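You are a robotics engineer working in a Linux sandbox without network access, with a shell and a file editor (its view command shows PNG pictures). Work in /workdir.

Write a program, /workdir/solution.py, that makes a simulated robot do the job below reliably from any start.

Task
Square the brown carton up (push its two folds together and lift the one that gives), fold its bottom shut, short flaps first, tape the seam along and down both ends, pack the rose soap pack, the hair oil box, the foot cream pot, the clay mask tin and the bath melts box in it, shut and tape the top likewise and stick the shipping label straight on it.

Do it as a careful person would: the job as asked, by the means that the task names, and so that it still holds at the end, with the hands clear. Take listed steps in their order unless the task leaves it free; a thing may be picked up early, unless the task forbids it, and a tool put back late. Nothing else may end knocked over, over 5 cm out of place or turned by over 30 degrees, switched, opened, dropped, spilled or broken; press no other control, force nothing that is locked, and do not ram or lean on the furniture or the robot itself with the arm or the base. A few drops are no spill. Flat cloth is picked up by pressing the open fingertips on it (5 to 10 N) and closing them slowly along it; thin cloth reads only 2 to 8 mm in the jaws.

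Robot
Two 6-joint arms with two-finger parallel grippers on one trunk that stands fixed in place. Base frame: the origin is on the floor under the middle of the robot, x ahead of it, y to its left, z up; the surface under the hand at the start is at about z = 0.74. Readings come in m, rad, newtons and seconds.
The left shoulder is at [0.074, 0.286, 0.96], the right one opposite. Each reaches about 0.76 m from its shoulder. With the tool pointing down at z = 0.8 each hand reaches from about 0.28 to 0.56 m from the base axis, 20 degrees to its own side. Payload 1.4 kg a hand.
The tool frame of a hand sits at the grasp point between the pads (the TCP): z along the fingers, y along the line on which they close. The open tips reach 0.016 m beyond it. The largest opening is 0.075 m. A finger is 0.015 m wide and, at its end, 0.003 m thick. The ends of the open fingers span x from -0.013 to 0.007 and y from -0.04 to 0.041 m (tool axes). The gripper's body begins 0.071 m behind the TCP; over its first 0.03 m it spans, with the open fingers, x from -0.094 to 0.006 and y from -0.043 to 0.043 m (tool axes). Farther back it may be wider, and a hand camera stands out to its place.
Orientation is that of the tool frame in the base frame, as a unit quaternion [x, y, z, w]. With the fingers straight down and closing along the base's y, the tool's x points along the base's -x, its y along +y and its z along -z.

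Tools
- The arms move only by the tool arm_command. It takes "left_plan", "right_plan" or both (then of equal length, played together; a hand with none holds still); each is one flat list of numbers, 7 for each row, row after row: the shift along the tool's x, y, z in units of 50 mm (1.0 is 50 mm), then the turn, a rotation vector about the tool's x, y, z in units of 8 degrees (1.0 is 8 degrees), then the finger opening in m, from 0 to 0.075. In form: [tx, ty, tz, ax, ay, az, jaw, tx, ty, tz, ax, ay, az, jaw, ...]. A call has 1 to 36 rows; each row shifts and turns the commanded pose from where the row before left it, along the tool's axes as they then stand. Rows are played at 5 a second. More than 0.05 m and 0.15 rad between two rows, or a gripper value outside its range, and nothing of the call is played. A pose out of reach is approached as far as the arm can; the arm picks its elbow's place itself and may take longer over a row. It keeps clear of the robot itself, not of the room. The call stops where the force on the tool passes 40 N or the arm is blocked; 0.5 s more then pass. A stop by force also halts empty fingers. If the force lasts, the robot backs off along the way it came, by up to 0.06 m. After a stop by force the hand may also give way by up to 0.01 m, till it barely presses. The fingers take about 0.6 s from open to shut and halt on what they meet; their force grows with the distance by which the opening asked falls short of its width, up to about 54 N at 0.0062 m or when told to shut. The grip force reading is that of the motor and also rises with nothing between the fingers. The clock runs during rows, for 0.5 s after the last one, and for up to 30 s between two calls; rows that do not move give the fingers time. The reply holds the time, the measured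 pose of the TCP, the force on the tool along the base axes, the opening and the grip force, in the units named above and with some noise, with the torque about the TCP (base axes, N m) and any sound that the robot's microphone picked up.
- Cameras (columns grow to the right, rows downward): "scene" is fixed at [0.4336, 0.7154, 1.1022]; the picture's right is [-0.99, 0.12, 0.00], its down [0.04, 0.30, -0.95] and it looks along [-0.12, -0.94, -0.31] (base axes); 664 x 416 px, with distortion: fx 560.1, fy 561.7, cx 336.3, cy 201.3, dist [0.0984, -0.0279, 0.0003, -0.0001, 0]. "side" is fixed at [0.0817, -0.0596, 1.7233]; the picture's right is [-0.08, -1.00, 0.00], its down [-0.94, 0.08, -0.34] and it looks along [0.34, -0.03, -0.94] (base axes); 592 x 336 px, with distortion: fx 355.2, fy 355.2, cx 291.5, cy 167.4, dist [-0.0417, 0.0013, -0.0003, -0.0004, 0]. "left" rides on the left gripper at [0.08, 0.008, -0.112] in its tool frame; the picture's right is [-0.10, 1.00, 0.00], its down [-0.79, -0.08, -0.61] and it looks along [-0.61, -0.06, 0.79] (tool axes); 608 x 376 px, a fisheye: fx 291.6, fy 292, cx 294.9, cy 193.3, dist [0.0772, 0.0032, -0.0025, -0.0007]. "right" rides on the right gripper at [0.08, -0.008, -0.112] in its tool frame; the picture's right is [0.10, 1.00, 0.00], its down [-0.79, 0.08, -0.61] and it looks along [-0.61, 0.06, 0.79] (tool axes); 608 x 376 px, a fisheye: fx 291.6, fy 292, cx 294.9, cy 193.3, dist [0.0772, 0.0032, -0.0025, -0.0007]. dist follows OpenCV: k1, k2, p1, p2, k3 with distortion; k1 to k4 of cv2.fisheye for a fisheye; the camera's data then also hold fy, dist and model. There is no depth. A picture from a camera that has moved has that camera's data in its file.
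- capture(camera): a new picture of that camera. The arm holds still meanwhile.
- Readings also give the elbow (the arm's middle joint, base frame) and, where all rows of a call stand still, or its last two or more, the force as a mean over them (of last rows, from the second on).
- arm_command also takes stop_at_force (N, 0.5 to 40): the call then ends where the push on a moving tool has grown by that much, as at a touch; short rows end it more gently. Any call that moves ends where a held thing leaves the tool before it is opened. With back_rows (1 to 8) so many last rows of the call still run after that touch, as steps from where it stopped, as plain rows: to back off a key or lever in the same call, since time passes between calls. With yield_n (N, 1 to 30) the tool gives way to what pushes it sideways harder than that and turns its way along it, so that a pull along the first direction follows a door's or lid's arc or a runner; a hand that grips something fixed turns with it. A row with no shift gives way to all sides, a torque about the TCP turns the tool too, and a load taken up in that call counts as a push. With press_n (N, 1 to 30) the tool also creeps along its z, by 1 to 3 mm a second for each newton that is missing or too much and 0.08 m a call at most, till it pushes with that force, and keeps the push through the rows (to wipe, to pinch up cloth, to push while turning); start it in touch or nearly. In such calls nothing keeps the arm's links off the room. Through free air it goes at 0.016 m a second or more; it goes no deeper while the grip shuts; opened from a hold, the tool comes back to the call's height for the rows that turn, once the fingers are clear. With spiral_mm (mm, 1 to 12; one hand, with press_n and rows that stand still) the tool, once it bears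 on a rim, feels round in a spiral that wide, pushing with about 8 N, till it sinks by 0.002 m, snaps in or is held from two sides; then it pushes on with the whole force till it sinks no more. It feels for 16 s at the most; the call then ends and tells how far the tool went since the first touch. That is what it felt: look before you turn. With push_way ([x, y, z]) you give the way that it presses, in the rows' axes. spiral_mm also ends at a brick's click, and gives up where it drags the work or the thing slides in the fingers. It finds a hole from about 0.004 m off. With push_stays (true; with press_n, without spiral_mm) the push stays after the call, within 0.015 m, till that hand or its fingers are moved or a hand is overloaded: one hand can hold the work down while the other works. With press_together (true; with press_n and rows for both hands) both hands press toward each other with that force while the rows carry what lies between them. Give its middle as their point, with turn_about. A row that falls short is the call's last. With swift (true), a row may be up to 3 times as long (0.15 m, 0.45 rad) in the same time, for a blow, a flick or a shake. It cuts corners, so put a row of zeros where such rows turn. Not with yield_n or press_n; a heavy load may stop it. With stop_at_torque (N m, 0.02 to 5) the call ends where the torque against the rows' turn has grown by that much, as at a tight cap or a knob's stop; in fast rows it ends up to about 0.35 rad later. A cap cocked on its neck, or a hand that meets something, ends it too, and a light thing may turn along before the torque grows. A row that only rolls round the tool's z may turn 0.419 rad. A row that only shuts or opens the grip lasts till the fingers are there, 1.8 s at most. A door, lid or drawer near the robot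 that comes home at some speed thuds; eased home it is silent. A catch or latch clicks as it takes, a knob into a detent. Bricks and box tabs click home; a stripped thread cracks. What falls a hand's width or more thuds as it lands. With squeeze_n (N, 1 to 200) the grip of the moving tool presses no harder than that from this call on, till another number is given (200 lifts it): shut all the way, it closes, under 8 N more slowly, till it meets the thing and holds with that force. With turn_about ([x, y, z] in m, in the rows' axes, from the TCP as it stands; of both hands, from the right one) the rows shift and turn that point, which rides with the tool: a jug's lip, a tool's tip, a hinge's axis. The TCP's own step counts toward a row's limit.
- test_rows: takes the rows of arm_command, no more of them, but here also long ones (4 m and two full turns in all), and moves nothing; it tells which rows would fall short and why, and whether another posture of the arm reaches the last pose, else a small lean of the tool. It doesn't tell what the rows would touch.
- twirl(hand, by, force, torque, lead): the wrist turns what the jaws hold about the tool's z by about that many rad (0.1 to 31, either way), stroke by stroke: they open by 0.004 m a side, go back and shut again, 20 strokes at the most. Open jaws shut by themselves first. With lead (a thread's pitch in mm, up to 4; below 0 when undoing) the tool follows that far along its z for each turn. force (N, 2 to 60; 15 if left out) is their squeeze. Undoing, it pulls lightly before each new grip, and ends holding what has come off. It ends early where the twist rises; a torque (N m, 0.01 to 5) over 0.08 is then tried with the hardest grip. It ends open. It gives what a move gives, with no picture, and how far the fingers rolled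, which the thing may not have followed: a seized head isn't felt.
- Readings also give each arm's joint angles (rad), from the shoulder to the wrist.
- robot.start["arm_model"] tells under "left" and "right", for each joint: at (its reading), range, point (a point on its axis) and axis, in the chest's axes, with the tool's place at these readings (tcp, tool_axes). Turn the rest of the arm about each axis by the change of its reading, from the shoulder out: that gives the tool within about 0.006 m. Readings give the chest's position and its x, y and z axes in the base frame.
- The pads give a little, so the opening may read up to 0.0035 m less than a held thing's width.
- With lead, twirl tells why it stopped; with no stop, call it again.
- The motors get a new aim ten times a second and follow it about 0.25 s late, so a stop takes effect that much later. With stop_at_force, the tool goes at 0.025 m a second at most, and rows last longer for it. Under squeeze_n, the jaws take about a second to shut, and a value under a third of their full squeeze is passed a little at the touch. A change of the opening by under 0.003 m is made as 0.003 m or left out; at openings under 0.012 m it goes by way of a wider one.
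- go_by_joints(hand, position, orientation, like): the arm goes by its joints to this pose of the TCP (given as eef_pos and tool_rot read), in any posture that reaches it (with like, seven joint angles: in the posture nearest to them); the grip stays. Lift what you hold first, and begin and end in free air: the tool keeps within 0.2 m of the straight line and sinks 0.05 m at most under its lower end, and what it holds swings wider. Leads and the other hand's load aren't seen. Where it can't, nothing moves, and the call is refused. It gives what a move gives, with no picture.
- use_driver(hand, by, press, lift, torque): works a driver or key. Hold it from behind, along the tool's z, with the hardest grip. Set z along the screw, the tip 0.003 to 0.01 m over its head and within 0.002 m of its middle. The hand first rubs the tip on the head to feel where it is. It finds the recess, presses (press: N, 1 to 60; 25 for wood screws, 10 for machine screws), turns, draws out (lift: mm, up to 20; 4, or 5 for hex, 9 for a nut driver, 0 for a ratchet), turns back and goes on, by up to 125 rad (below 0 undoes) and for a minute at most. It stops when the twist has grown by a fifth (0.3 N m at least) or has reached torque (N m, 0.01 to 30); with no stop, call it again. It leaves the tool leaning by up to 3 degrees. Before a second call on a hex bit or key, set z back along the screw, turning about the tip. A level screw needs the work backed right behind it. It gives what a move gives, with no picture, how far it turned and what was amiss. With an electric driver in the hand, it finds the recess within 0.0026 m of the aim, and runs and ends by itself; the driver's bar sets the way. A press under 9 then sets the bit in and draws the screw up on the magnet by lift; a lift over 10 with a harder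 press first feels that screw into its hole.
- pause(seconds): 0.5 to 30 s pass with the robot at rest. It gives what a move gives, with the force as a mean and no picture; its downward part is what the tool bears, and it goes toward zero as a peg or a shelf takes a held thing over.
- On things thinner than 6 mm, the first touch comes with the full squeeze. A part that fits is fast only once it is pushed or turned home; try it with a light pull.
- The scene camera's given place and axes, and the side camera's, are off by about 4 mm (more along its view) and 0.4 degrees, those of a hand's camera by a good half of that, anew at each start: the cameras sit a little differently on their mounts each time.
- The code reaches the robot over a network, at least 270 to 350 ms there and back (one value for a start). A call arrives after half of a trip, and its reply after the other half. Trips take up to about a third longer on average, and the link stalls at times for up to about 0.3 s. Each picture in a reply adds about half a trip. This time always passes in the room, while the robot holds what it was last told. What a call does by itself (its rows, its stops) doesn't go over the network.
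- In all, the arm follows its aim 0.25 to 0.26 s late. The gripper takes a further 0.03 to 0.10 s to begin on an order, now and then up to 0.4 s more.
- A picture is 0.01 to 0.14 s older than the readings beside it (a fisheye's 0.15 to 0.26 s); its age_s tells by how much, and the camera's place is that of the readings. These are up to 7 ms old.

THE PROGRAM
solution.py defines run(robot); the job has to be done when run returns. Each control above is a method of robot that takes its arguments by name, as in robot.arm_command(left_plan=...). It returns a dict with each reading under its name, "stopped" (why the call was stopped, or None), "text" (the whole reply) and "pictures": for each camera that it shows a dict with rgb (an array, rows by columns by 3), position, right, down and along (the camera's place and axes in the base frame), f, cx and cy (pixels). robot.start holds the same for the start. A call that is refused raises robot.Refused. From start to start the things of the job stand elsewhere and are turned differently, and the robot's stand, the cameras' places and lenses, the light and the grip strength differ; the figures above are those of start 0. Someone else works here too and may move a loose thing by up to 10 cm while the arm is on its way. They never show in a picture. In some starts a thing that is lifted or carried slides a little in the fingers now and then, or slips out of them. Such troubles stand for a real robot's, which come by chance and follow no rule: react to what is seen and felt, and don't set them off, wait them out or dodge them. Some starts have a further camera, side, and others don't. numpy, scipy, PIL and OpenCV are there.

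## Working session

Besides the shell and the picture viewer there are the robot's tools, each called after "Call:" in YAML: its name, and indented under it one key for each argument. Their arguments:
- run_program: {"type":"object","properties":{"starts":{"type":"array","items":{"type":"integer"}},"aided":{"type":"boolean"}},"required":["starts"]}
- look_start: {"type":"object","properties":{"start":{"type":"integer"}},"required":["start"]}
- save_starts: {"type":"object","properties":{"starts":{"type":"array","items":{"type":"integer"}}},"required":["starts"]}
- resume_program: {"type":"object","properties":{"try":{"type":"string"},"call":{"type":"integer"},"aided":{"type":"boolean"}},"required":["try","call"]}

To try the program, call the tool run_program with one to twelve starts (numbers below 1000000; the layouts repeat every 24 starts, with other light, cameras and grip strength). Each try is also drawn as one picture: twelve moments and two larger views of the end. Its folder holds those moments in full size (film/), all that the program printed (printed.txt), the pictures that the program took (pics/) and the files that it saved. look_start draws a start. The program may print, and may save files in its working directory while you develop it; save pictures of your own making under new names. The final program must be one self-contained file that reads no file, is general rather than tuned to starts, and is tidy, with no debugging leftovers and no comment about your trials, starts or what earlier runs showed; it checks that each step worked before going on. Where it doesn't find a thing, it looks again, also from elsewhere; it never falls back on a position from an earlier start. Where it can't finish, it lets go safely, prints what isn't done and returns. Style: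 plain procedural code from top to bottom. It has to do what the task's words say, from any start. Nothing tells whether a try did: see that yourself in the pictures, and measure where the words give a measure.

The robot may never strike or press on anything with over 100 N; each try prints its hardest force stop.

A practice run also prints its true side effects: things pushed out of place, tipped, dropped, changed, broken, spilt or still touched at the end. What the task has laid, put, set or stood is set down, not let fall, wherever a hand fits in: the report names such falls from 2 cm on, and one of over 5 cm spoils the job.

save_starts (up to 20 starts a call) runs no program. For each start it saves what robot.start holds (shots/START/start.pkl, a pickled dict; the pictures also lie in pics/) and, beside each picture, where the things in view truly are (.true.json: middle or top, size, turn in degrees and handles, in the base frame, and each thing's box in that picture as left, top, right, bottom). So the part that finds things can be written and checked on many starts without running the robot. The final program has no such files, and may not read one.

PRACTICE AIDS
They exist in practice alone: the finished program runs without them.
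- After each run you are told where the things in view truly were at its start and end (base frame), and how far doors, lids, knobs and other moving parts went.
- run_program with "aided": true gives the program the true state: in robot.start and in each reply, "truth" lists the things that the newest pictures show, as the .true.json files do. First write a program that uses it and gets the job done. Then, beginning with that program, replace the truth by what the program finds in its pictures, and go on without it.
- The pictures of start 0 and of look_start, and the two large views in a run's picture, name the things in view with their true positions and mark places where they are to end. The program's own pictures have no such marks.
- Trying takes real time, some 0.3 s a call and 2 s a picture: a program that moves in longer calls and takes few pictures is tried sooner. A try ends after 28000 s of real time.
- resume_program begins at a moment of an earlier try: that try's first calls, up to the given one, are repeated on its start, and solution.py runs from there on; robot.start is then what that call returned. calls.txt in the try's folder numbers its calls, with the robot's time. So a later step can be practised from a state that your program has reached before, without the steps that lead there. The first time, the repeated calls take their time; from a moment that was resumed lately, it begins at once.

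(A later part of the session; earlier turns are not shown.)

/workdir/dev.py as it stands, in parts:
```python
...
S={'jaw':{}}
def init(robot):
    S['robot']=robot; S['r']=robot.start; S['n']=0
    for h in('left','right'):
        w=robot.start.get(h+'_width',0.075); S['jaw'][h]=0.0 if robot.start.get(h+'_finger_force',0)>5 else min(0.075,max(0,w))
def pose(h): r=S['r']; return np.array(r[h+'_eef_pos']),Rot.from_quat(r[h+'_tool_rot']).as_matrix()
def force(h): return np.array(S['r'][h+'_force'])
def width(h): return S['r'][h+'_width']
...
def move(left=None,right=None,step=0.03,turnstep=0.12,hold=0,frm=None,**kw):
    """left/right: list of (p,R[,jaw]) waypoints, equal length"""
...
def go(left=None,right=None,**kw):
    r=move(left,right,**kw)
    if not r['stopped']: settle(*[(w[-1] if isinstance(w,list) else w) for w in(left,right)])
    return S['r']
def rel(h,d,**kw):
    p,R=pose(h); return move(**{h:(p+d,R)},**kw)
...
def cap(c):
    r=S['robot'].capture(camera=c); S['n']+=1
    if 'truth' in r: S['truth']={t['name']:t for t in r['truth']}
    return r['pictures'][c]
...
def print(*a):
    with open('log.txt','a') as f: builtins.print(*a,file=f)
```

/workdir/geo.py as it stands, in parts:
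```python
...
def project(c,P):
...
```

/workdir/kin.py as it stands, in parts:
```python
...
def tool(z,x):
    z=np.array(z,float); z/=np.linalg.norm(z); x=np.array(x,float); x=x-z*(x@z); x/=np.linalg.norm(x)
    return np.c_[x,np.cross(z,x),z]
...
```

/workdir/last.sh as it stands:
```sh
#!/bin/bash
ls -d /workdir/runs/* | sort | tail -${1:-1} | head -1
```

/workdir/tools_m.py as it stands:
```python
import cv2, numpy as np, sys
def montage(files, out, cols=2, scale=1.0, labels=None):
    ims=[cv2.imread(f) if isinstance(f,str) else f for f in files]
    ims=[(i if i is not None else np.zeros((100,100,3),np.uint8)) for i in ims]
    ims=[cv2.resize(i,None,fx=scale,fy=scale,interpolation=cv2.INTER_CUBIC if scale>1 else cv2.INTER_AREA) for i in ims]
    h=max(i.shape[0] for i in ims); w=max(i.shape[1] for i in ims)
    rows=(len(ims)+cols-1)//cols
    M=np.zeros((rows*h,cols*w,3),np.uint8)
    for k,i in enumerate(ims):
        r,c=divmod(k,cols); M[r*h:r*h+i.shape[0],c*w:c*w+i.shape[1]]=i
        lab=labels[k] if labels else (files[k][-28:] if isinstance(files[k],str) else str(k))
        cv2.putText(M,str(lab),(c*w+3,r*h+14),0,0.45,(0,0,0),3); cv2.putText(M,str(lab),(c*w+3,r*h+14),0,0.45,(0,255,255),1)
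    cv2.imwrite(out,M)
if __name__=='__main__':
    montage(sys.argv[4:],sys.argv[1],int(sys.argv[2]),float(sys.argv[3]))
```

```bash
cd /workdir; cat $(./last.sh)/log.txt | cut -c1-200
```

```text
[3]  t=6 | l p=[0.375 0.02  0.897] F=[-1.  0. -1.] w=0.0000 | r p=[ 0.374 -0.376  0.879] F=[-2.  1.  1.] w=0.0000
[6]  t=10 | l p=[0.375 0.02  0.777] F=[ 0. -0. -1.] w=0.0000 | r p=[ 0.371 -0.373  0.781] F=[-4.  2.  6.] w=0.0000
   STOPPED stopped in row 2 (left hand): the force on the tool changed by as much as was asked; the c
[7] touch L t=12 | l p=[0.371 0.02  0.759] F=[2. 1. 1.] w=0.0000 | r p=[ 0.371 -0.372  0.781] F=[ 0.  1. -0.] w=0.0000
   STOPPED stopped in row 2 (right hand): the force on the tool changed by as much as was asked; the 
[8] touch R t=14 | l p=[0.373 0.021 0.759] F=[ 0.  0. -0.] w=0.0000 | r p=[ 0.368 -0.365  0.774] F=[-1.  1. -0.] w=0.0000
[13]  t=17 | l p=[0.371 0.012 0.761] F=[-2.  2.  1.] w=0.0000 | r p=[ 0.368 -0.365  0.775] F=[ 1.  0. -1.] w=0.0000
[14] push t=18 | l p=[0.371 0.012 0.761] F=[-2.  1.  1.] w=0.0000 | r p=[ 0.368 -0.362  0.775] F=[ 3. -2. -2.] w=0.0000
[15] push t=19 | l p=[0.372 0.012 0.761] F=[0. 0. 1.] w=0.0000 | r p=[ 0.367 -0.357  0.775] F=[ 2. -1. -2.] w=0.0000
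[16] push t=20 | l p=[0.372 0.012 0.761] F=[-1.  0.  1.] w=0.0000 | r p=[ 0.368 -0.353  0.775] F=[ 3. -2. -2.] w=0.0000
[17] push t=21 | l p=[0.372 0.012 0.761] F=[-2.  1.  0.] w=0.0000 | r p=[ 0.367 -0.348  0.775] F=[ 3. -2. -2.] w=0.0000
[18] push t=22 | l p=[0.372 0.012 0.761] F=[-1.  2.  1.] w=0.0000 | r p=[ 0.367 -0.343  0.775] F=[ 3. -2. -1.] w=0.0000
   carton [0.375, -0.105, 0.742] -90.0 0 {'back B': 0.0, 'back wall': 178.0, 'left B': 0.0, 'left T': 0.0, 'left wall': 2.0, 'right B': -0.0, 'right wall': 2.0}
[20] th 5 t=24 | l p=[0.372 0.012 0.762] F=[-1.  1.  1.] w=0.0000 | r p=[ 0.368 -0.34   0.788] F=[ 4. -2. -2.] w=0.0000
   carton [0.375, -0.105, 0.742] -90.0 0 {'back B': 0.0, 'back wall': 178.0, 'left B': 0.0, 'left T': 0.0, 'left wall': 2.0, 'right B': -0.0, 'right wall': 2.0}
[22] th 10 t=26 | l p=[0.372 0.012 0.762] F=[-1.  1. -1.] w=0.0000 | r p=[ 0.37  -0.342  0.797] F=[ 0. -1. -2.] w=0.0000
   carton [0.375, -0.105, 0.742] -90.0 0 {'back B': 0.0, 'back wall': 178.0, 'left B': 0.0, 'left T': 0.0, 'left wall': 2.0, 'right B': -0.0, 'right wall': 2.0}
[24] th 20 t=28 | l p=[0.372 0.012 0.762] F=[-1.  0.  0.] w=0.0000 | r p=[ 0.367 -0.335  0.822] F=[-0. -1. -1.] w=0.0000
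   carton [0.375, -0.105, 0.742] -90.0 0 {'back B': 0.0, 'back wall': 178.0, 'left B': 0.0, 'left T': 0.0, 'left wall': 2.0, 'right B': -0.0, 'right wall': 2.0}
[26] th 30 t=30 | l p=[0.372 0.012 0.762] F=[-1.  1.  0.] w=0.0000 | r p=[ 0.367 -0.323  0.846] F=[-0. -1. -2.] w=0.0000
   carton [0.375, -0.105, 0.742] -90.0 0 {'back B': 0.0, 'back wall': 178.0, 'front B': 0.0, 'left B': 0.0, 'left T': 0.0, 'left wall': 2.0, 'right B': -0.0, 'right wall': 2.0}
[28] th 45 t=32 | l p=[0.372 0.012 0.762] F=[-0.  2.  0.] w=0.0000 | r p=[ 0.367 -0.301  0.874] F=[ 0.  0. -1.] w=0.0000
   carton [0.375, -0.105, 0.742] -90.0 0 {'back wall': 178.0, 'front B': 0.0, 'front T': 0.0, 'left B': 0.0, 'left T': 0.0, 'left wall': 2.0, 'right B': -0.0, 'right wall': 2.0}
[30] th 60 t=34 | l p=[0.372 0.012 0.762] F=[-0. -0.  1.] w=0.0000 | r p=[ 0.367 -0.268  0.898] F=[ 1. -1. -1.] w=0.0000
   carton [0.375, -0.105, 0.742] -90.0 0 {'back B': 0.0, 'back wall': 178.0, 'front B': 0.0, 'front T': 0.0, 'left B': 0.0, 'left T': 0.0, 'left wall': 2.0, 'right wall': 2.0}
[32] th 75 t=36 | l p=[0.372 0.012 0.762] F=[-0.  1.  1.] w=0.0000 | r p=[ 0.369 -0.231  0.91 ] F=[-0. -1. -2.] w=0.0000
   carton [0.375, -0.105, 0.742] -90.0 0 {'back B': 0.0, 'back wall': 178.0, 'front B': 0.0, 'front T': 0.0, 'left B': 0.0, 'left T': 0.0, 'left wall': 2.0, 'right wall': 2.0}
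[34] th 90 t=38 | l p=[0.372 0.012 0.762] F=[-1.  0.  0.] w=0.0000 | r p=[ 0.369 -0.193  0.919] F=[-4.  0. -2.] w=0.0000
   carton [0.375, -0.105, 0.742] -90.0 0 {'back B': 0.0, 'back wall': 178.0, 'front B': 0.0, 'front T': 0.0, 'left B': 0.0, 'left T': 0.0, 'left wall': 2.0, 'right wall': 2.0}
[36] th 100 t=40 | l p=[0.372 0.012 0.762] F=[-0.  0.  1.] w=0.0000 | r p=[ 0.363 -0.165  0.913] F=[-4. -1. -1.] w=0.0000
   carton [0.375, -0.105, 0.742] -90.0 0 {'back B': 0.0, 'back wall': 178.0, 'front B': 0.0, 'front T': 0.0, 'left B': 0.0, 'left T': 0.0, 'left wall': 2.0, 'right wall': 2.0}
[39]  t=44 | l p=[0.372 0.012 0.762] F=[-1.  1.  1.] w=0.0000 | r p=[ 0.367 -0.246  0.912] F=[4. 1. 0.] w=0.0000
   carton [0.375, -0.105, 0.742] -90.0 0 {'back B': 0.0, 'back wall': 178.0, 'front B': 0.0, 'front T': 0.0, 'left B': 0.0, 'left T': 0.0, 'left wall': 2.0, 'right wall': 2.0}
[41]  t=46 | l p=[0.372 0.012 0.762] F=[-0.  0. -0.] w=0.0000 | r p=[ 0.368 -0.296  0.962] F=[-1.  1. -2.] w=0.0000
   carton [0.375, -0.105, 0.742] -90.0 0 {'back B': 0.0, 'back wall': 178.0, 'front B': 0.0, 'front T': 0.0, 'left B': 0.0, 'left T': 0.0, 'left wall': 2.0, 'right wall': 2.0}
   carton [0.375, -0.105, 0.742] -90.0 0 {'back B': 0.0, 'back wall': 178.0, 'front B': 0.0, 'front T': 0.0, 'left B': 0.0, 'left T': 0.0, 'left wall': 2.0, 'right wall': 2.0}
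```

```bash
cd /workdir; R=$(./last.sh); ls $R/pics | grep png | head -9 | tr '\n' ' '; ls $R/film | tr '\n' ' '; python3 tools_m.py tmp/m1.png 2 1.0 $(ls $R/pics/*.png | sed -n 5,8p)
```

```text
000_left.png 000_right.png 000_scene.png 000_side.png 011_left.png 012_right.png 013_scene.png 022_side.png 024_side.png 00_0s.png 01_6s.png 02_12s.png 03_15s.png 04_20s.png 05_26s.png 06_38s.png 07_41s.png 08_46s.png 09_58s.png 10_59s.png 11_59s.png 
```

View /workdir/tmp/m1.png

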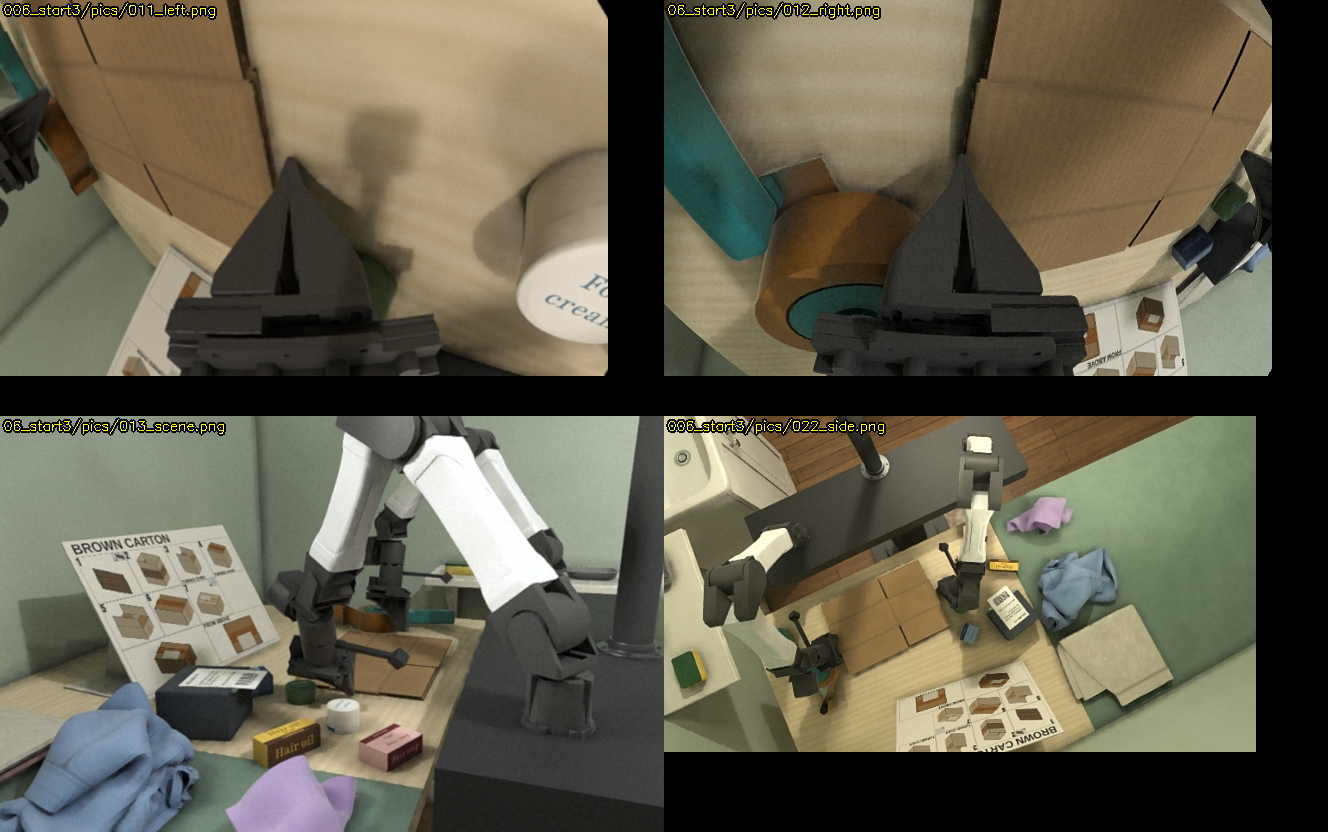

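View /workdir/runs/006_start3/film.png

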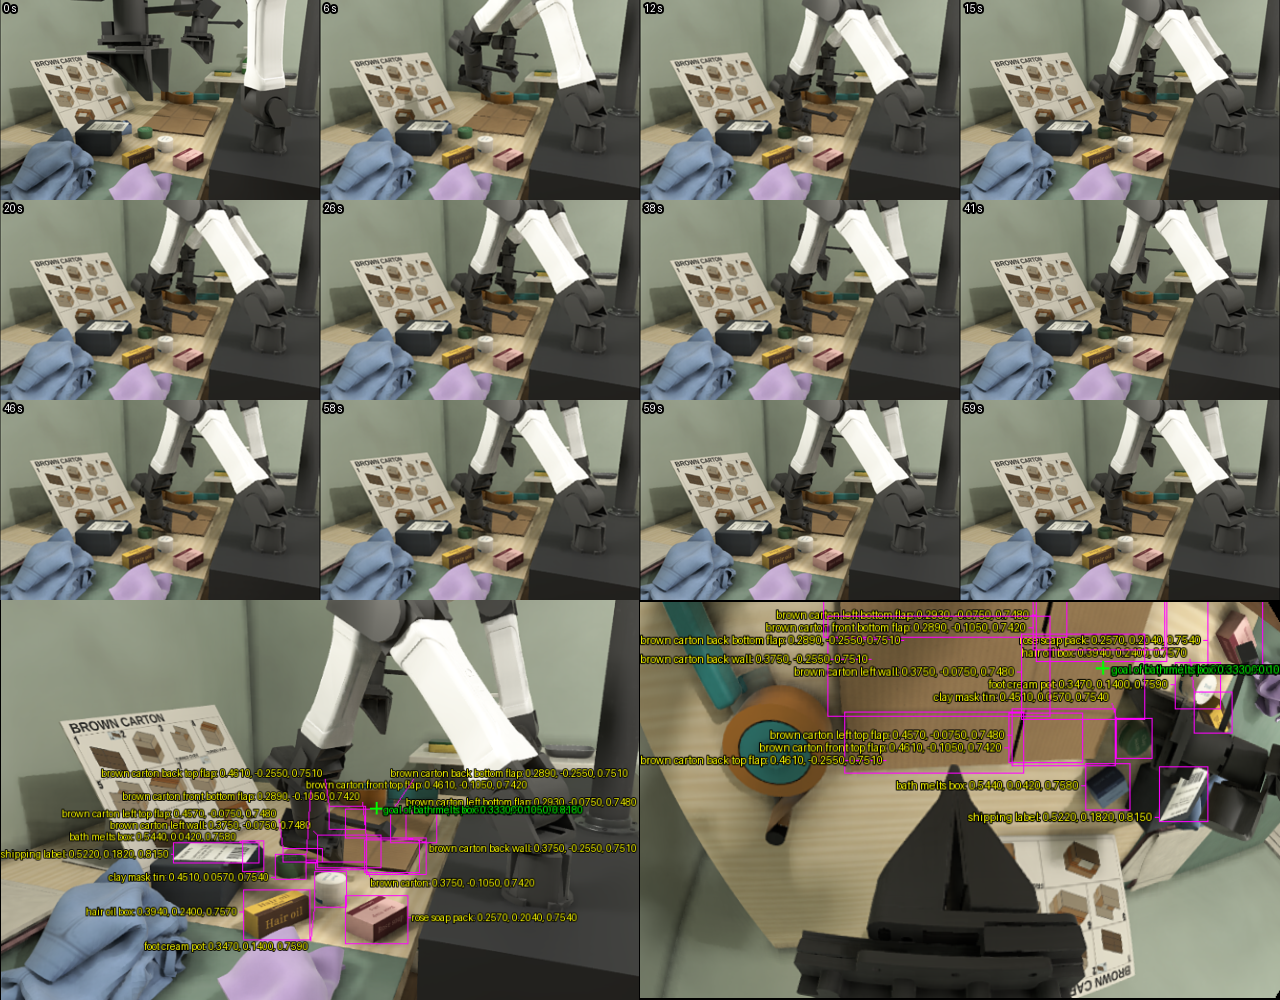

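```bash
cd /workdir; cat >> dev.py <<'E'
def carton():
    T=S.get('truth',{}); c=T.get('brown carton',{})
    nm=lambda k:k[13]+({'w':'W','b':'B','t':'T'}[k[13:].split()[1][0]])
    print('   carton',c.get('centre'),c.get('yaw'),c.get('tilt'),' '.join('%s=%d'%(nm(k),t['now']) for k,t in sorted(T.items(),key=lambda kv:nm(kv[0])[::-1] if 'now' in kv[1] else '') if 'now' in t))
def show(tag=''):
    r=S['r']; print('[%d] %s t=%.0f'%(S['n'],tag,r['t']),*['| %s %d %d %d F %d %d %d w%.1f'%(h[0],*np.round(pose(h)[0]*1000),*np.round(force(h)),width(h)*1000) for h in('left','right')])
E
cat > solution.py <<'E'
import sys; sys.path.insert(0,'/workdir')
from dev import *
def run(robot):
    init(robot)
    X=0.365
    RL=tool([0.15,-0.7,-1],[-1,0,0]); RR=tool([0,0.05,-1],[-1,0,0])
    tl=np.array([X,0.012,0.744]); tr=np.array([X-0.02,-0.372,0.744])
    L=lambda t:(t-0.016*RL[:,2],RL,0.0); Rr=lambda t:(t-0.016*RR[:,2],RR,0.0)
    go(left=L(tl+[0,0,0.14]),right=Rr(tr+[0,0,0.12])); show()
    go(left=L(tl+[0,0,0.02]),right=Rr(tr+[0,0,0.02])); show()
    move(left=L(tl-[0,0,0.015]),stop_at_force=9); show('touch L')
    move(right=Rr(tr-[0,0,0.015]),stop_at_force=9); show('touch R')
    rel('left',[0,-0.010,0.000]); show()
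    for k in range(4):
        rel('right',[0,0.005,0]); show('push')
    cap('side'); carton(); cap('right')
    p0=pose('right')[0]; last=(p0,RR)
    for th in (5,10,20,30,45,60,75,90,100):
        t=np.radians(th); nx=(p0+[0,0.15*(1-np.cos(t)),0.15*np.sin(t)*0.93],RR)
        move(right=nx,step=0.01,frm={'right':last}); last=nx; show('th %d'%th); cap('side'); carton()
    cap('scene')
    rel('right',[0,-0.08,0.0],step=0.01); show(); cap('side'); carton()
    rel('right',[0,-0.05,0.05],step=0.01); show(); cap('side'); carton()
    robot.pause(seconds=10); cap('side'); carton(); cap('scene')
E
```

```text
(no output)
```

Call:
run_program:
  starts: [3]
  aided: true

```text
start 3: the program ran to its end; ended at 57 s after 41 calls; force stops 0; side effects: none; picture: runs/007_start3/film.png
truly, at the start (base frame, m): brown carton middle [0.375, -0.105, 0.742], turned -90.0 degrees; rose soap pack middle [0.257, 0.204, 0.754], turned 66.0 degrees; brown carton inside top [0.333, -0.105, 0.818], turned -90.0 degrees; hair oil box middle [0.394, 0.24, 0.757], turned -119.0 degrees; foot cream pot middle [0.347, 0.14, 0.759], turned 87.0 degrees; clay mask tin middle [0.451, 0.057, 0.754], turned 37.0 degrees; bath melts box middle [0.544, 0.042, 0.758], turned -46.0 degrees; shipping label middle [0.522, 0.182, 0.815], turned -78.0 degrees; purple face cloth middle [0.302, 0.435, 0.768], its own corners [[0.325, 0.547, 0.743], [0.36, 0.43, 0.745], [0.268, 0.32, 0.743], [0.366, 0.452, 0.786]], 21% lying open; brown carton left bottom flap middle [0.293, -0.075, 0.748], turned to 0.0 degrees (shut 90.0, open 0.0); brown carton front bottom flap middle [0.289, -0.105, 0.742], turned to 0.0 degrees (shut 90.0, open 0.0); brown carton left wall middle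 [0.375, -0.075, 0.748], turned to 2.0 degrees (shut 90.0, open 0.0); brown carton back bottom flap middle [0.289, -0.255, 0.751], turned to 0.0 degrees (shut 90.0, open 0.0); brown carton left top flap middle [0.457, -0.075, 0.748], turned to 0.0 degrees (shut 90.0, open 0.0); brown carton back wall middle [0.375, -0.255, 0.751], turned to 178.0 degrees (shut 90.0, open 0.0); brown carton front top flap middle [0.461, -0.105, 0.742], turned to 0.0 degrees (shut 90.0, open 0.0)
truly, at the end (base frame, m): brown carton middle [0.376, -0.102, 0.742], turned -91.0 degrees; rose soap pack middle [0.257, 0.204, 0.754], turned 66.0 degrees; brown carton inside top [0.334, -0.101, 0.818], turned -91.0 degrees; hair oil box middle [0.394, 0.24, 0.757], turned -119.0 degrees; foot cream pot middle [0.347, 0.14, 0.759], turned 87.0 degrees; clay mask tin middle [0.451, 0.057, 0.754], turned 37.0 degrees; bath melts box middle [0.544, 0.042, 0.758], turned -46.0 degrees; shipping label middle [0.522, 0.182, 0.815], turned -78.0 degrees; brown carton left wall middle [0.376, -0.048, 0.798], turned to 45.2 degrees (shut 90.0, open 0.0); brown carton left bottom flap middle [0.294, -0.047, 0.798], turned to 0.0 degrees (shut 90.0, open 0.0); brown carton left top flap middle [0.459, -0.049, 0.798], turned to 0.0 degrees (shut 90.0, open 0.0); brown carton back wall middle [0.374, -0.207, 0.852], turned to 134.8 degrees (shut 90.0, open 0.0); brown carton front bottom flap middle [0.289, -0.101, 0.742], turned to 0.9 degrees (shut 90.0, open 0.0); brown carton back bottom flap middle [0.288, -0.206, 0.852], turned to 0.0 degrees (shut 90.0, open 0.0); brown carton right wall middle [0.374, -0.261, 0.796], turned to 45.2 degrees (shut 90.0, open 0.0); brown carton front top flap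 middle [0.462, -0.103, 0.742], turned to 0.1 degrees (shut 90.0, open 0.0)
truly, parts that move: brown carton left bottom flap turns from 90 (shut) to 0 (open) degrees: 0 at the start, 0 to 0 on the way, 0 at the end; brown carton front bottom flap turns from 90 (shut) to 0 (open) degrees: 0 at the start, 0 to 0.9 on the way, 0.9 at the end; brown carton left wall turns from 90 (shut) to 0 (open) degrees: 2 at the start, 2 to 102 on the way, 45.2 at the end; brown carton back bottom flap turns from 90 (shut) to 0 (open) degrees: 0 at the start, 0 to 0 on the way, 0 at the end; brown carton left top flap turns from 90 (shut) to 0 (open) degrees: 0 at the start, 0 to 0 on the way, 0 at the end; brown carton back wall turns from 90 (shut) to 0 (open) degrees: 178 at the start, 78 to 178 on the way, 134.8 at the end; brown carton front top flap turns from 90 (shut) to 0 (open) degrees: 0 at the start, 0 to 0.1 on the way, 0.1 at the end; brown carton back top flap turns from 90 (shut) to 0 (open) degrees: 0 at the start, 0 to 0 on the way, 0 at the end
```

```bash
cd /workdir; cat $(./last.sh)/log.txt | cut -c1-200
```

```text
[3]  t=6 | l 366 19 898 F 1 -1 0 w0.0 | r 345 -374 879 F -3 2 -1 w0.0
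[6]  t=10 | l 364 21 776 F 0 0 -1 w0.0 | r 347 -373 779 F 1 -1 0 w0.0
   STOPPED stopped in row 2 (left hand): the force on the tool changed by as much as was asked; the c
[7] touch L t=12 | l 362 20 759 F 3 0 2 w0.0 | r 347 -373 779 F 0 1 0 w0.0
   STOPPED stopped in row 2 (right hand): the force on the tool changed by as much as was asked; the 
[8] touch R t=15 | l 363 20 759 F 0 1 1 w0.0 | r 344 -372 757 F 3 -1 3 w0.0
[9]  t=16 | l 361 11 760 F -3 1 2 w0.0 | r 345 -372 756 F -2 1 0 w0.0
[10] push t=17 | l 361 11 760 F -2 1 1 w0.0 | r 345 -368 756 F 4 -2 2 w0.0
[11] push t=18 | l 361 11 760 F -2 2 2 w0.0 | r 345 -368 756 F 3 -4 5 w0.0
[12] push t=19 | l 361 11 760 F -2 1 2 w0.0 | r 345 -367 756 F 3 -5 6 w0.0
[13] push t=20 | l 361 11 760 F -2 1 2 w0.0 | r 345 -365 756 F 1 -4 5 w0.0
   carton [0.375, -0.105, 0.742] -90.0 0 bB=0 fB=0 lB=0 fT=0 lT=0 bW=178 lW=2
[16] th 5 t=22 | l 361 11 760 F -2 1 2 w0.0 | r 348 -356 765 F 0 -1 -2 w0.0
   carton [0.375, -0.102, 0.742] -90.0 0 bB=0 fB=0 lB=0 rB=0 lT=0 bW=178 lW=2
[18] th 10 t=24 | l 361 11 760 F -2 2 3 w0.0 | r 349 -355 779 F 0 -3 -1 w0.0
   carton [0.376, -0.102, 0.746] -90.0 2 bB=0 fB=0 lB=0 rB=0 lT=0 bW=178 lW=2
[20] th 20 t=26 | l 361 11 760 F -1 2 3 w0.0 | r 350 -352 801 F 0 -3 -1 w0.0
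   carton [0.376, -0.101, 0.752] -90.0 6 bB=0 fB=0 lB=0 rB=0 lT=0 bW=178 lW=2
[22] th 30 t=28 | l 361 12 760 F -1 4 3 w0.0 | r 351 -348 823 F 1 -6 -2 w0.0
   carton [0.377, -0.1, 0.759] -89.0 9 bB=0 fB=0 lB=0 rB=0 lT=0 bW=178 lW=2
[24] th 45 t=30 | l 361 13 760 F -1 6 5 w0.0 | r 350 -338 853 F 0 -12 1 w0.0
   carton [0.377, -0.095, 0.767] -90.0 14 bB=0 fB=0 lB=0 rB=0 lT=0 bW=178 lW=2
[26] th 60 t=32 | l 361 14 759 F -2 4 4 w0.0 | r 348 -299 876 F 0 -6 4 w0.0
   carton [0.376, -0.099, 0.742] -90.0 0 bB=0 fB=0 lB=0 rB=0 fT=0 lT=0 bW=129 lW=50
[28] th 75 t=34 | l 361 14 759 F 0 7 5 w0.0 | r 348 -269 894 F 2 -10 14 w0.0
   carton [0.376, -0.099, 0.742] -90.0 0 bB=0 fB=0 lB=0 rB=0 lT=0 rT=0 bW=115 lW=64
[30] th 90 t=36 | l 361 14 758 F 0 5 6 w0.0 | r 346 -230 905 F 2 -6 26 w0.0
   carton [0.376, -0.099, 0.743] -90.0 1 bB=0 fB=0 lB=0 rB=0 lT=0 rT=0 bW=96 lW=83
[32] th 100 t=38 | l 361 15 758 F 0 11 4 w0.0 | r 345 -186 903 F 3 -6 26 w0.0
   carton [0.376, -0.101, 0.744] -90.0 1 bB=0 fB=0 lB=0 rB=0 lT=0 rT=0 bW=78 lW=101
[35]  t=41 | l 361 13 759 F -1 3 3 w0.0 | r 344 -269 895 F 2 -6 13 w0.0
   carton [0.376, -0.101, 0.742] -91.0 1 bB=0 fB=0 lB=0 rB=0 lT=0 bW=114 lW=65 rW=65
[37]  t=44 | l 361 13 759 F -2 3 4 w0.0 | r 346 -311 935 F 0 0 -1 w0.0
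   carton [0.376, -0.102, 0.742] -91.0 0 bB=0 fB=0 lB=0 fT=0 lT=0 bW=134 lW=45 rW=45
   carton [0.376, -0.102, 0.742] -91.0 0 bB=0 fB=0 lB=0 fT=0 lT=0 bW=134 lW=45 rW=45
```

```bash
cd /workdir; cat >> dev.py <<'E'
def tip(t,R,jaw=None): return (np.array(t,float)-0.016*R[:,2],R)+(() if jaw is None else (jaw,))
def look(c='side'): cap(c); carton(); return S['truth']
E
cat > solution.py <<'E'
import sys; sys.path.insert(0,'/workdir')
from dev import *
def run(robot):
    init(robot)
    X=0.365
    RL=tool([0.15,-0.7,-1],[-1,0,0]); RR=tool([0,0.05,-1],[-1,0,0]); R2=tool([0,0.45,-1],[-1,0,0])
    tl=np.array([X,0.010,0.744]); tr=np.array([X-0.02,-0.372,0.744])
    go(left=tip(tl+[0,0,0.14],RL,0),right=tip(tr+[0,0,0.12],RR,0))
    go(left=tip(tl+[0,0,0.01],RL),right=tip(tr+[0,0,0.01],RR))
    move(left=tip(tl+[0,-0.006,0],RL),right=tip(tr+[0,0,-0.001],RR)); show()
    move(right=tip(tr+[0,0.03,-0.001],RR),step=0.004,stop_at_force=12); show('push'); look()
    y0=-0.21
    def fold(th,out=0.002,back=0.009):
        t=np.radians(th); r=np.array([0,-np.cos(t),np.sin(t)]); n=np.array([0,-np.sin(t),-np.cos(t)])
        return np.array([X,y0,0.7415])+r*(0.15-back)+n*out
    p=pose('right')[0]
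    move(right=[(p+[0,0.006,0.002],RR),(p+[0,0.008,0.02],RR),(p+[0,0.016,0.05],RR)],step=0.006); show('lift'); look()
    move(right=[tip(fold(35,0.008,0.004),tool([0,0.3,-1],[-1,0,0]))]+[tip(fold(t,0.003,0.012),R2) for t in(45,60,75,90)],step=0.01); show('90'); look()
    move(right=[tip(fold(t,0.003,0.012),R2) for t in(100,)],step=0.01); show('100'); T=look(); cap('scene')
    move(left=[(pose('left')[0]+[0,0.04,0.04],RL),(pose('left')[0]+[-0.04,0.25,0.2],RL)]); T=look()
    for th in (115,125,135,145,155):
        move(right=[tip(fold(t,0.003,0.012),R2) for t in np.arange(100,th+1,5)],step=0.01); show('over %d'%th); T=look()
        move(right=[tip(fold(t,0.003,0.012),R2) for t in np.arange(th,th-66,-8)],step=0.02); show('back'); T=look()
        c=T.get('brown carton')
        if c: y0=c['centre'][1]-0.105
    cap('scene')
E
```

```text
(no output)
```

Call:
run_program:
  starts: [3]
  aided: true

```text
start 3: the program ran to its end; ended at 76 s after 38 calls; force stops 0; side effects: none; picture: runs/008_start3/film.png
truly, at the start (base frame, m): brown carton middle [0.375, -0.105, 0.742], turned -90.0 degrees; rose soap pack middle [0.257, 0.204, 0.754], turned 66.0 degrees; brown carton inside top [0.333, -0.105, 0.818], turned -90.0 degrees; hair oil box middle [0.394, 0.24, 0.757], turned -119.0 degrees; foot cream pot middle [0.347, 0.14, 0.759], turned 87.0 degrees; clay mask tin middle [0.451, 0.057, 0.754], turned 37.0 degrees; bath melts box middle [0.544, 0.042, 0.758], turned -46.0 degrees; shipping label middle [0.522, 0.182, 0.815], turned -78.0 degrees; purple face cloth middle [0.302, 0.435, 0.768], its own corners [[0.325, 0.547, 0.743], [0.36, 0.43, 0.745], [0.268, 0.32, 0.743], [0.366, 0.452, 0.786]], 21% lying open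; brown carton left bottom flap middle [0.293, -0.075, 0.748], turned to 0.0 degrees (shut 90.0, open 0.0); brown carton front bottom flap middle [0.289, -0.105, 0.742], turned to 0.0 degrees (shut 90.0, open 0.0); brown carton left wall middle [0.375, -0.075, 0.748], turned to 2.0 degrees (shut 90.0, open 0.0); brown carton back bottom flap middle [0.289, -0.255, 0.751], turned to 0.0 degrees (shut 90.0, open 0.0); brown carton left top flap middle [0.457, -0.075, 0.748], turned to 0.0 degrees (shut 90.0, open 0.0); brown carton back wall middle [0.375, -0.255, 0.751], turned to 178.0 degrees (shut 90.0, open 0.0); brown carton front top flap middle [0.461, -0.105, 0.742], turned to 0.0 degrees (shut 90.0, open 0.0)
truly, at the end (base frame, m): brown carton middle [0.387, -0.075, 0.742], turned -86.0 degrees; rose soap pack middle [0.257, 0.204, 0.754], turned 66.0 degrees; brown carton inside top [0.345, -0.078, 0.818], turned -86.0 degrees; hair oil box middle [0.394, 0.24, 0.757], turned -119.0 degrees; foot cream pot middle [0.347, 0.14, 0.759], turned 87.0 degrees; clay mask tin middle [0.451, 0.063, 0.754], turned 37.0 degrees; bath melts box middle [0.544, 0.042, 0.758], turned -46.0 degrees; shipping label middle [0.522, 0.182, 0.815], turned -78.0 degrees; brown carton back wall middle [0.398, -0.224, 0.751], turned to 178.0 degrees (shut 90.0, open 0.0); brown carton back bottom flap middle [0.312, -0.231, 0.751], turned to 0.3 degrees (shut 90.0, open 0.0); brown carton back top flap middle [0.484, -0.218, 0.751], turned to 0.4 degrees (shut 90.0, open 0.0); brown carton front bottom flap middle [0.301, -0.081, 0.742], turned to 0.1 degrees (shut 90.0, open 0.0); brown carton left wall middle [0.385, -0.045, 0.748], turned to 2.0 degrees (shut 90.0, open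 0.0); brown carton left bottom flap middle [0.302, -0.051, 0.748], turned to 0.1 degrees (shut 90.0, open 0.0); brown carton front top flap middle [0.473, -0.069, 0.742], turned to -0.1 degrees (shut 90.0, open 0.0); brown carton left top flap middle [0.467, -0.039, 0.748], turned to 0.1 degrees (shut 90.0, open 0.0)
truly, parts that move: brown carton left bottom flap turns from 90 (shut) to 0 (open) degrees: 0 at the start, 0 to 0.1 on the way, 0.1 at the end; brown carton front bottom flap turns from 90 (shut) to 0 (open) degrees: 0 at the start, 0 to 0.1 on the way, 0.1 at the end; brown carton left wall turns from 90 (shut) to 0 (open) degrees: 2 at the start, 2 to 2 on the way, 2 at the end; brown carton back bottom flap turns from 90 (shut) to 0 (open) degrees: 0 at the start, 0 to 0.3 on the way, 0.3 at the end; brown carton left top flap turns from 90 (shut) to 0 (open) degrees: 0 at the start, 0 to 0.1 on the way, 0.1 at the end; brown carton back wall turns from 90 (shut) to 0 (open) degrees: 178 at the start, 178 to 178 on the way, 178 at the end; brown carton front top flap turns from 90 (shut) to 0 (open) degrees: 0 at the start, -0.1 to 0 on the way, -0.1 at the end; brown carton back top flap turns from 90 (shut) to 0 (open) degrees: 0 at the start, 0 to 0.4 on the way, 0.4 at the end
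```

```bash
cd /workdir; cat $(./last.sh)/log.txt | cut -c1-200
```

```text
[6]  t=10 | l 361 17 758 F -4 8 10 w0.0 | r 345 -372 760 F 1 0 2 w0.0
[7] push t=13 | l 361 17 758 F -3 7 10 w0.0 | r 346 -350 756 F 2 -3 2 w0.0
   carton [0.378, -0.095, 0.743] -91.0 1 bB=0 fB=0 lB=0 fT=0 lT=0 bW=178 lW=2
[9] lift t=16 | l 361 17 758 F -3 8 11 w0.0 | r 351 -345 804 F 1 -7 -1 w0.0
   carton [0.379, -0.094, 0.757] -90.0 7 bB=0 fB=0 lB=0 fT=0 lT=0 bW=178 lW=2
   STOPPED stopped in row 19 (right hand): the arm was blocked (hand on something outside); the comma
[11] 90 t=22 | l 361 26 758 F 0 6 8 w0.0 | r 386 -315 886 F -1 -2 1 w0.0
   carton [0.39, -0.077, 0.781] -84.0 21 bB=0 fB=0 lB=0 bT=0 fT=0 lT=0 bW=178 lW=2
   STOPPED stopped in row 12 (right hand): the arm was blocked (hand on something outside); the comma
[13] 100 t=25 | l 361 32 758 F 1 4 5 w0.0 | r 383 -308 887 F -1 -2 1 w0.0
   carton [0.389, -0.07, 0.781] -85.0 21 bB=0 fB=0 lB=0 bT=0 fT=0 lT=0 bW=178 lW=2
   carton [0.387, -0.075, 0.742] -86.0 0 bB=0 fB=0 bT=0 fT=0 bW=178 lW=2
[18] over 115 t=34 | l 320 283 956 F 0 0 -2 w0.0 | r 362 -162 884 F 0 0 0 w0.0
   carton [0.387, -0.075, 0.742] -86.0 0 bB=0 fB=0 lB=0 bT=0 fT=0 lT=0 bW=178 lW=2
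[20] back t=37 | l 320 283 956 F 1 -1 -2 w0.0 | r 362 -304 863 F 0 0 2 w0.0
   carton [0.387, -0.075, 0.742] -86.0 0 bB=0 fB=0 lB=0 bT=0 bW=178 lW=2
[22] over 125 t=43 | l 320 283 956 F 0 0 0 w0.0 | r 362 -109 870 F -2 0 0 w0.0
   carton [0.387, -0.075, 0.742] -86.0 0 bB=0 fB=0 lB=0 bT=0 fT=0 lT=0 bW=178 lW=2
[24] back t=46 | l 320 283 957 F 1 0 -2 w0.0 | r 368 -257 876 F 0 0 2 w0.0
   carton [0.387, -0.075, 0.742] -86.0 0 bB=0 fB=0 lB=0 bT=0 bW=178 lW=2
[26] over 135 t=53 | l 320 283 957 F 0 0 -1 w0.0 | r 359 -92 858 F 0 -1 2 w0.0
   carton [0.387, -0.075, 0.742] -86.0 0 bB=0 fB=0 lB=0 bT=0 fT=0 lT=0 bW=178 lW=2
[28] back t=56 | l 320 283 957 F 0 0 0 w0.0 | r 369 -235 886 F 0 1 1 w0.0
   carton [0.387, -0.075, 0.742] -86.0 0 bB=0 fB=0 lB=0 bT=0 bW=178 lW=2
[30] over 145 t=62 | l 320 283 957 F 0 0 0 w0.0 | r 356 -73 840 F -1 -2 1 w0.0
   carton [0.387, -0.075, 0.742] -86.0 0 bB=0 fB=0 lB=0 bT=0 fT=0 lT=0 bW=178 lW=2
[32] back t=65 | l 320 283 957 F 0 0 -1 w0.0 | r 368 -214 889 F 3 0 0 w0.0
   carton [0.387, -0.075, 0.742] -86.0 0 bB=0 fB=0 lB=0 bT=0 fT=0 bW=178 lW=2
[34] over 155 t=72 | l 320 283 957 F 0 0 0 w0.0 | r 357 -60 823 F 1 -1 2 w0.0
   carton [0.387, -0.075, 0.742] -86.0 0 bB=0 fB=0 lB=0 bT=0 fT=0 lT=0 bW=178 lW=2
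[36] back t=75 | l 320 283 957 F 1 1 0 w0.0 | r 370 -187 889 F 1 0 -1 w0.0
   carton [0.387, -0.075, 0.742] -86.0 0 bB=0 fB=0 lB=0 bT=0 fT=0 lT=0 bW=178 lW=2
```

```bash
cd /workdir; cat >> kin.py <<'E'
def fk(hand,q,full=False):
    side=1 if hand=='left' else -1
    p=np.array([0.06,0.3*side,0.96]); R=np.eye(3); P=[];A=[]
    for off,ax,a in (((0,0,0),(0,0,-side),q[0]),((0.02,0,0),(0,1,0),q[1]),((0,0,0.264),(0,1,0),q[2]-np.pi/2),((0.245,0,0.06),(0,1,0),q[3]),((0.074,0,0),(0,0,side),q[4]-np.pi/2),((0,0,0),(-side,0,0),q[5])):
        p=p+R@off; P.append(p); A.append(R@np.array(ax,float)); R=R@Rot.from_rotvec(np.array(ax,float)*a).as_matrix()
    R=R@np.array([[0,0,1.],[0,1,0],[-1,0,0]]); p=p+R@[0.044,0,0.1663]
    return (p,R,np.array(P),np.array(A)) if full else (p,R)
def joints(r,h): return np.delete(np.array(r[h+'_joint angles']),2)
def boxpts(x,y,z): return np.array([[a,b,c] for a in x for b in y for c in z],float)
SECT=[(0.016,-0.008,0.003),(-0.015,-0.022,0.012),(-0.042,-0.05,0.021),(-0.062,-0.094,0.029),(-0.071,-0.094,0.029)]
def hand_parts(w):
    parts=[]
    for s in(1,-1):
        for a,b in zip(SECT,SECT[1:]):
            parts.append(np.vstack([boxpts((k[1],0.007),(s*w/2,s*(w/2+k[2])),(k[0],)) for k in(a,b)]))
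    parts.append(boxpts((-0.094,0.006),(-0.043,0.043),(-0.071,-0.10)))
    parts.append(boxpts((-0.075,-0.013),(-0.03,0.03),(-0.10,-0.2)))
    parts.append(boxpts((0.072,0.104),(-0.02,0.02),(-0.105,-0.138)))
    parts.append(boxpts((-0.02,0.08),(-0.01,0.01),(-0.118,-0.132)))
    return parts
E
python3 - <<'E'
import pickle
from kin import *; from geo import *
from tools_m import montage
ims=[]
for s,c,box in [(0,'scene',(200,0,520,200)),(3,'scene',(150,0,530,230)),(14,'scene',(150,0,430,170)),(2,'scene',(280,0,600,200)),(0,'right',(0,100,608,376)),(3,'left',(0,100,608,376))]:
    st=pickle.load(open('shots/%d/start.pkl'%s,'rb')); cam=st['pictures'][c]; k=2 if c=='scene' else 1.2
    im=cv2.resize(cv2.convertScaleAbs(cam['rgb'][:,:,::-1],alpha=1.5),None,fx=k,fy=k,interpolation=cv2.INTER_CUBIC)
    for h in('left','right'):
        if c!='scene' and c!=h: continue
        p,R=fk(h,joints(st,h)); 
        if s==0: print(p-st[h+'_eef_pos'])
        for part in hand_parts(0.075)[:(99 if c=='scene' else 9)]:
            pts=np.array([a+(b-a)*t for a in part for b in part for t in(0,.25,.5)])
            uv=(project(cam,p+pts@R.T)+0.5)*k-0.5
            cv2.polylines(im,[cv2.convexHull(np.round(uv).astype(np.int32))],True,(0,0,255) if h=='left' else (0,255,0),1)
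    b=(np.array(box)*k).astype(int); ims.append(im[b[1]:b[3],b[0]:b[2]])
montage(ims,'tmp/m1.png',2,1)
E
```

```text
[ 3.46772349e-04 -4.46486225e-05 -2.89967993e-04]
[-0.00022429 -0.00010436 -0.00016256]
[-0.00022429 -0.00010436 -0.00016256]
```

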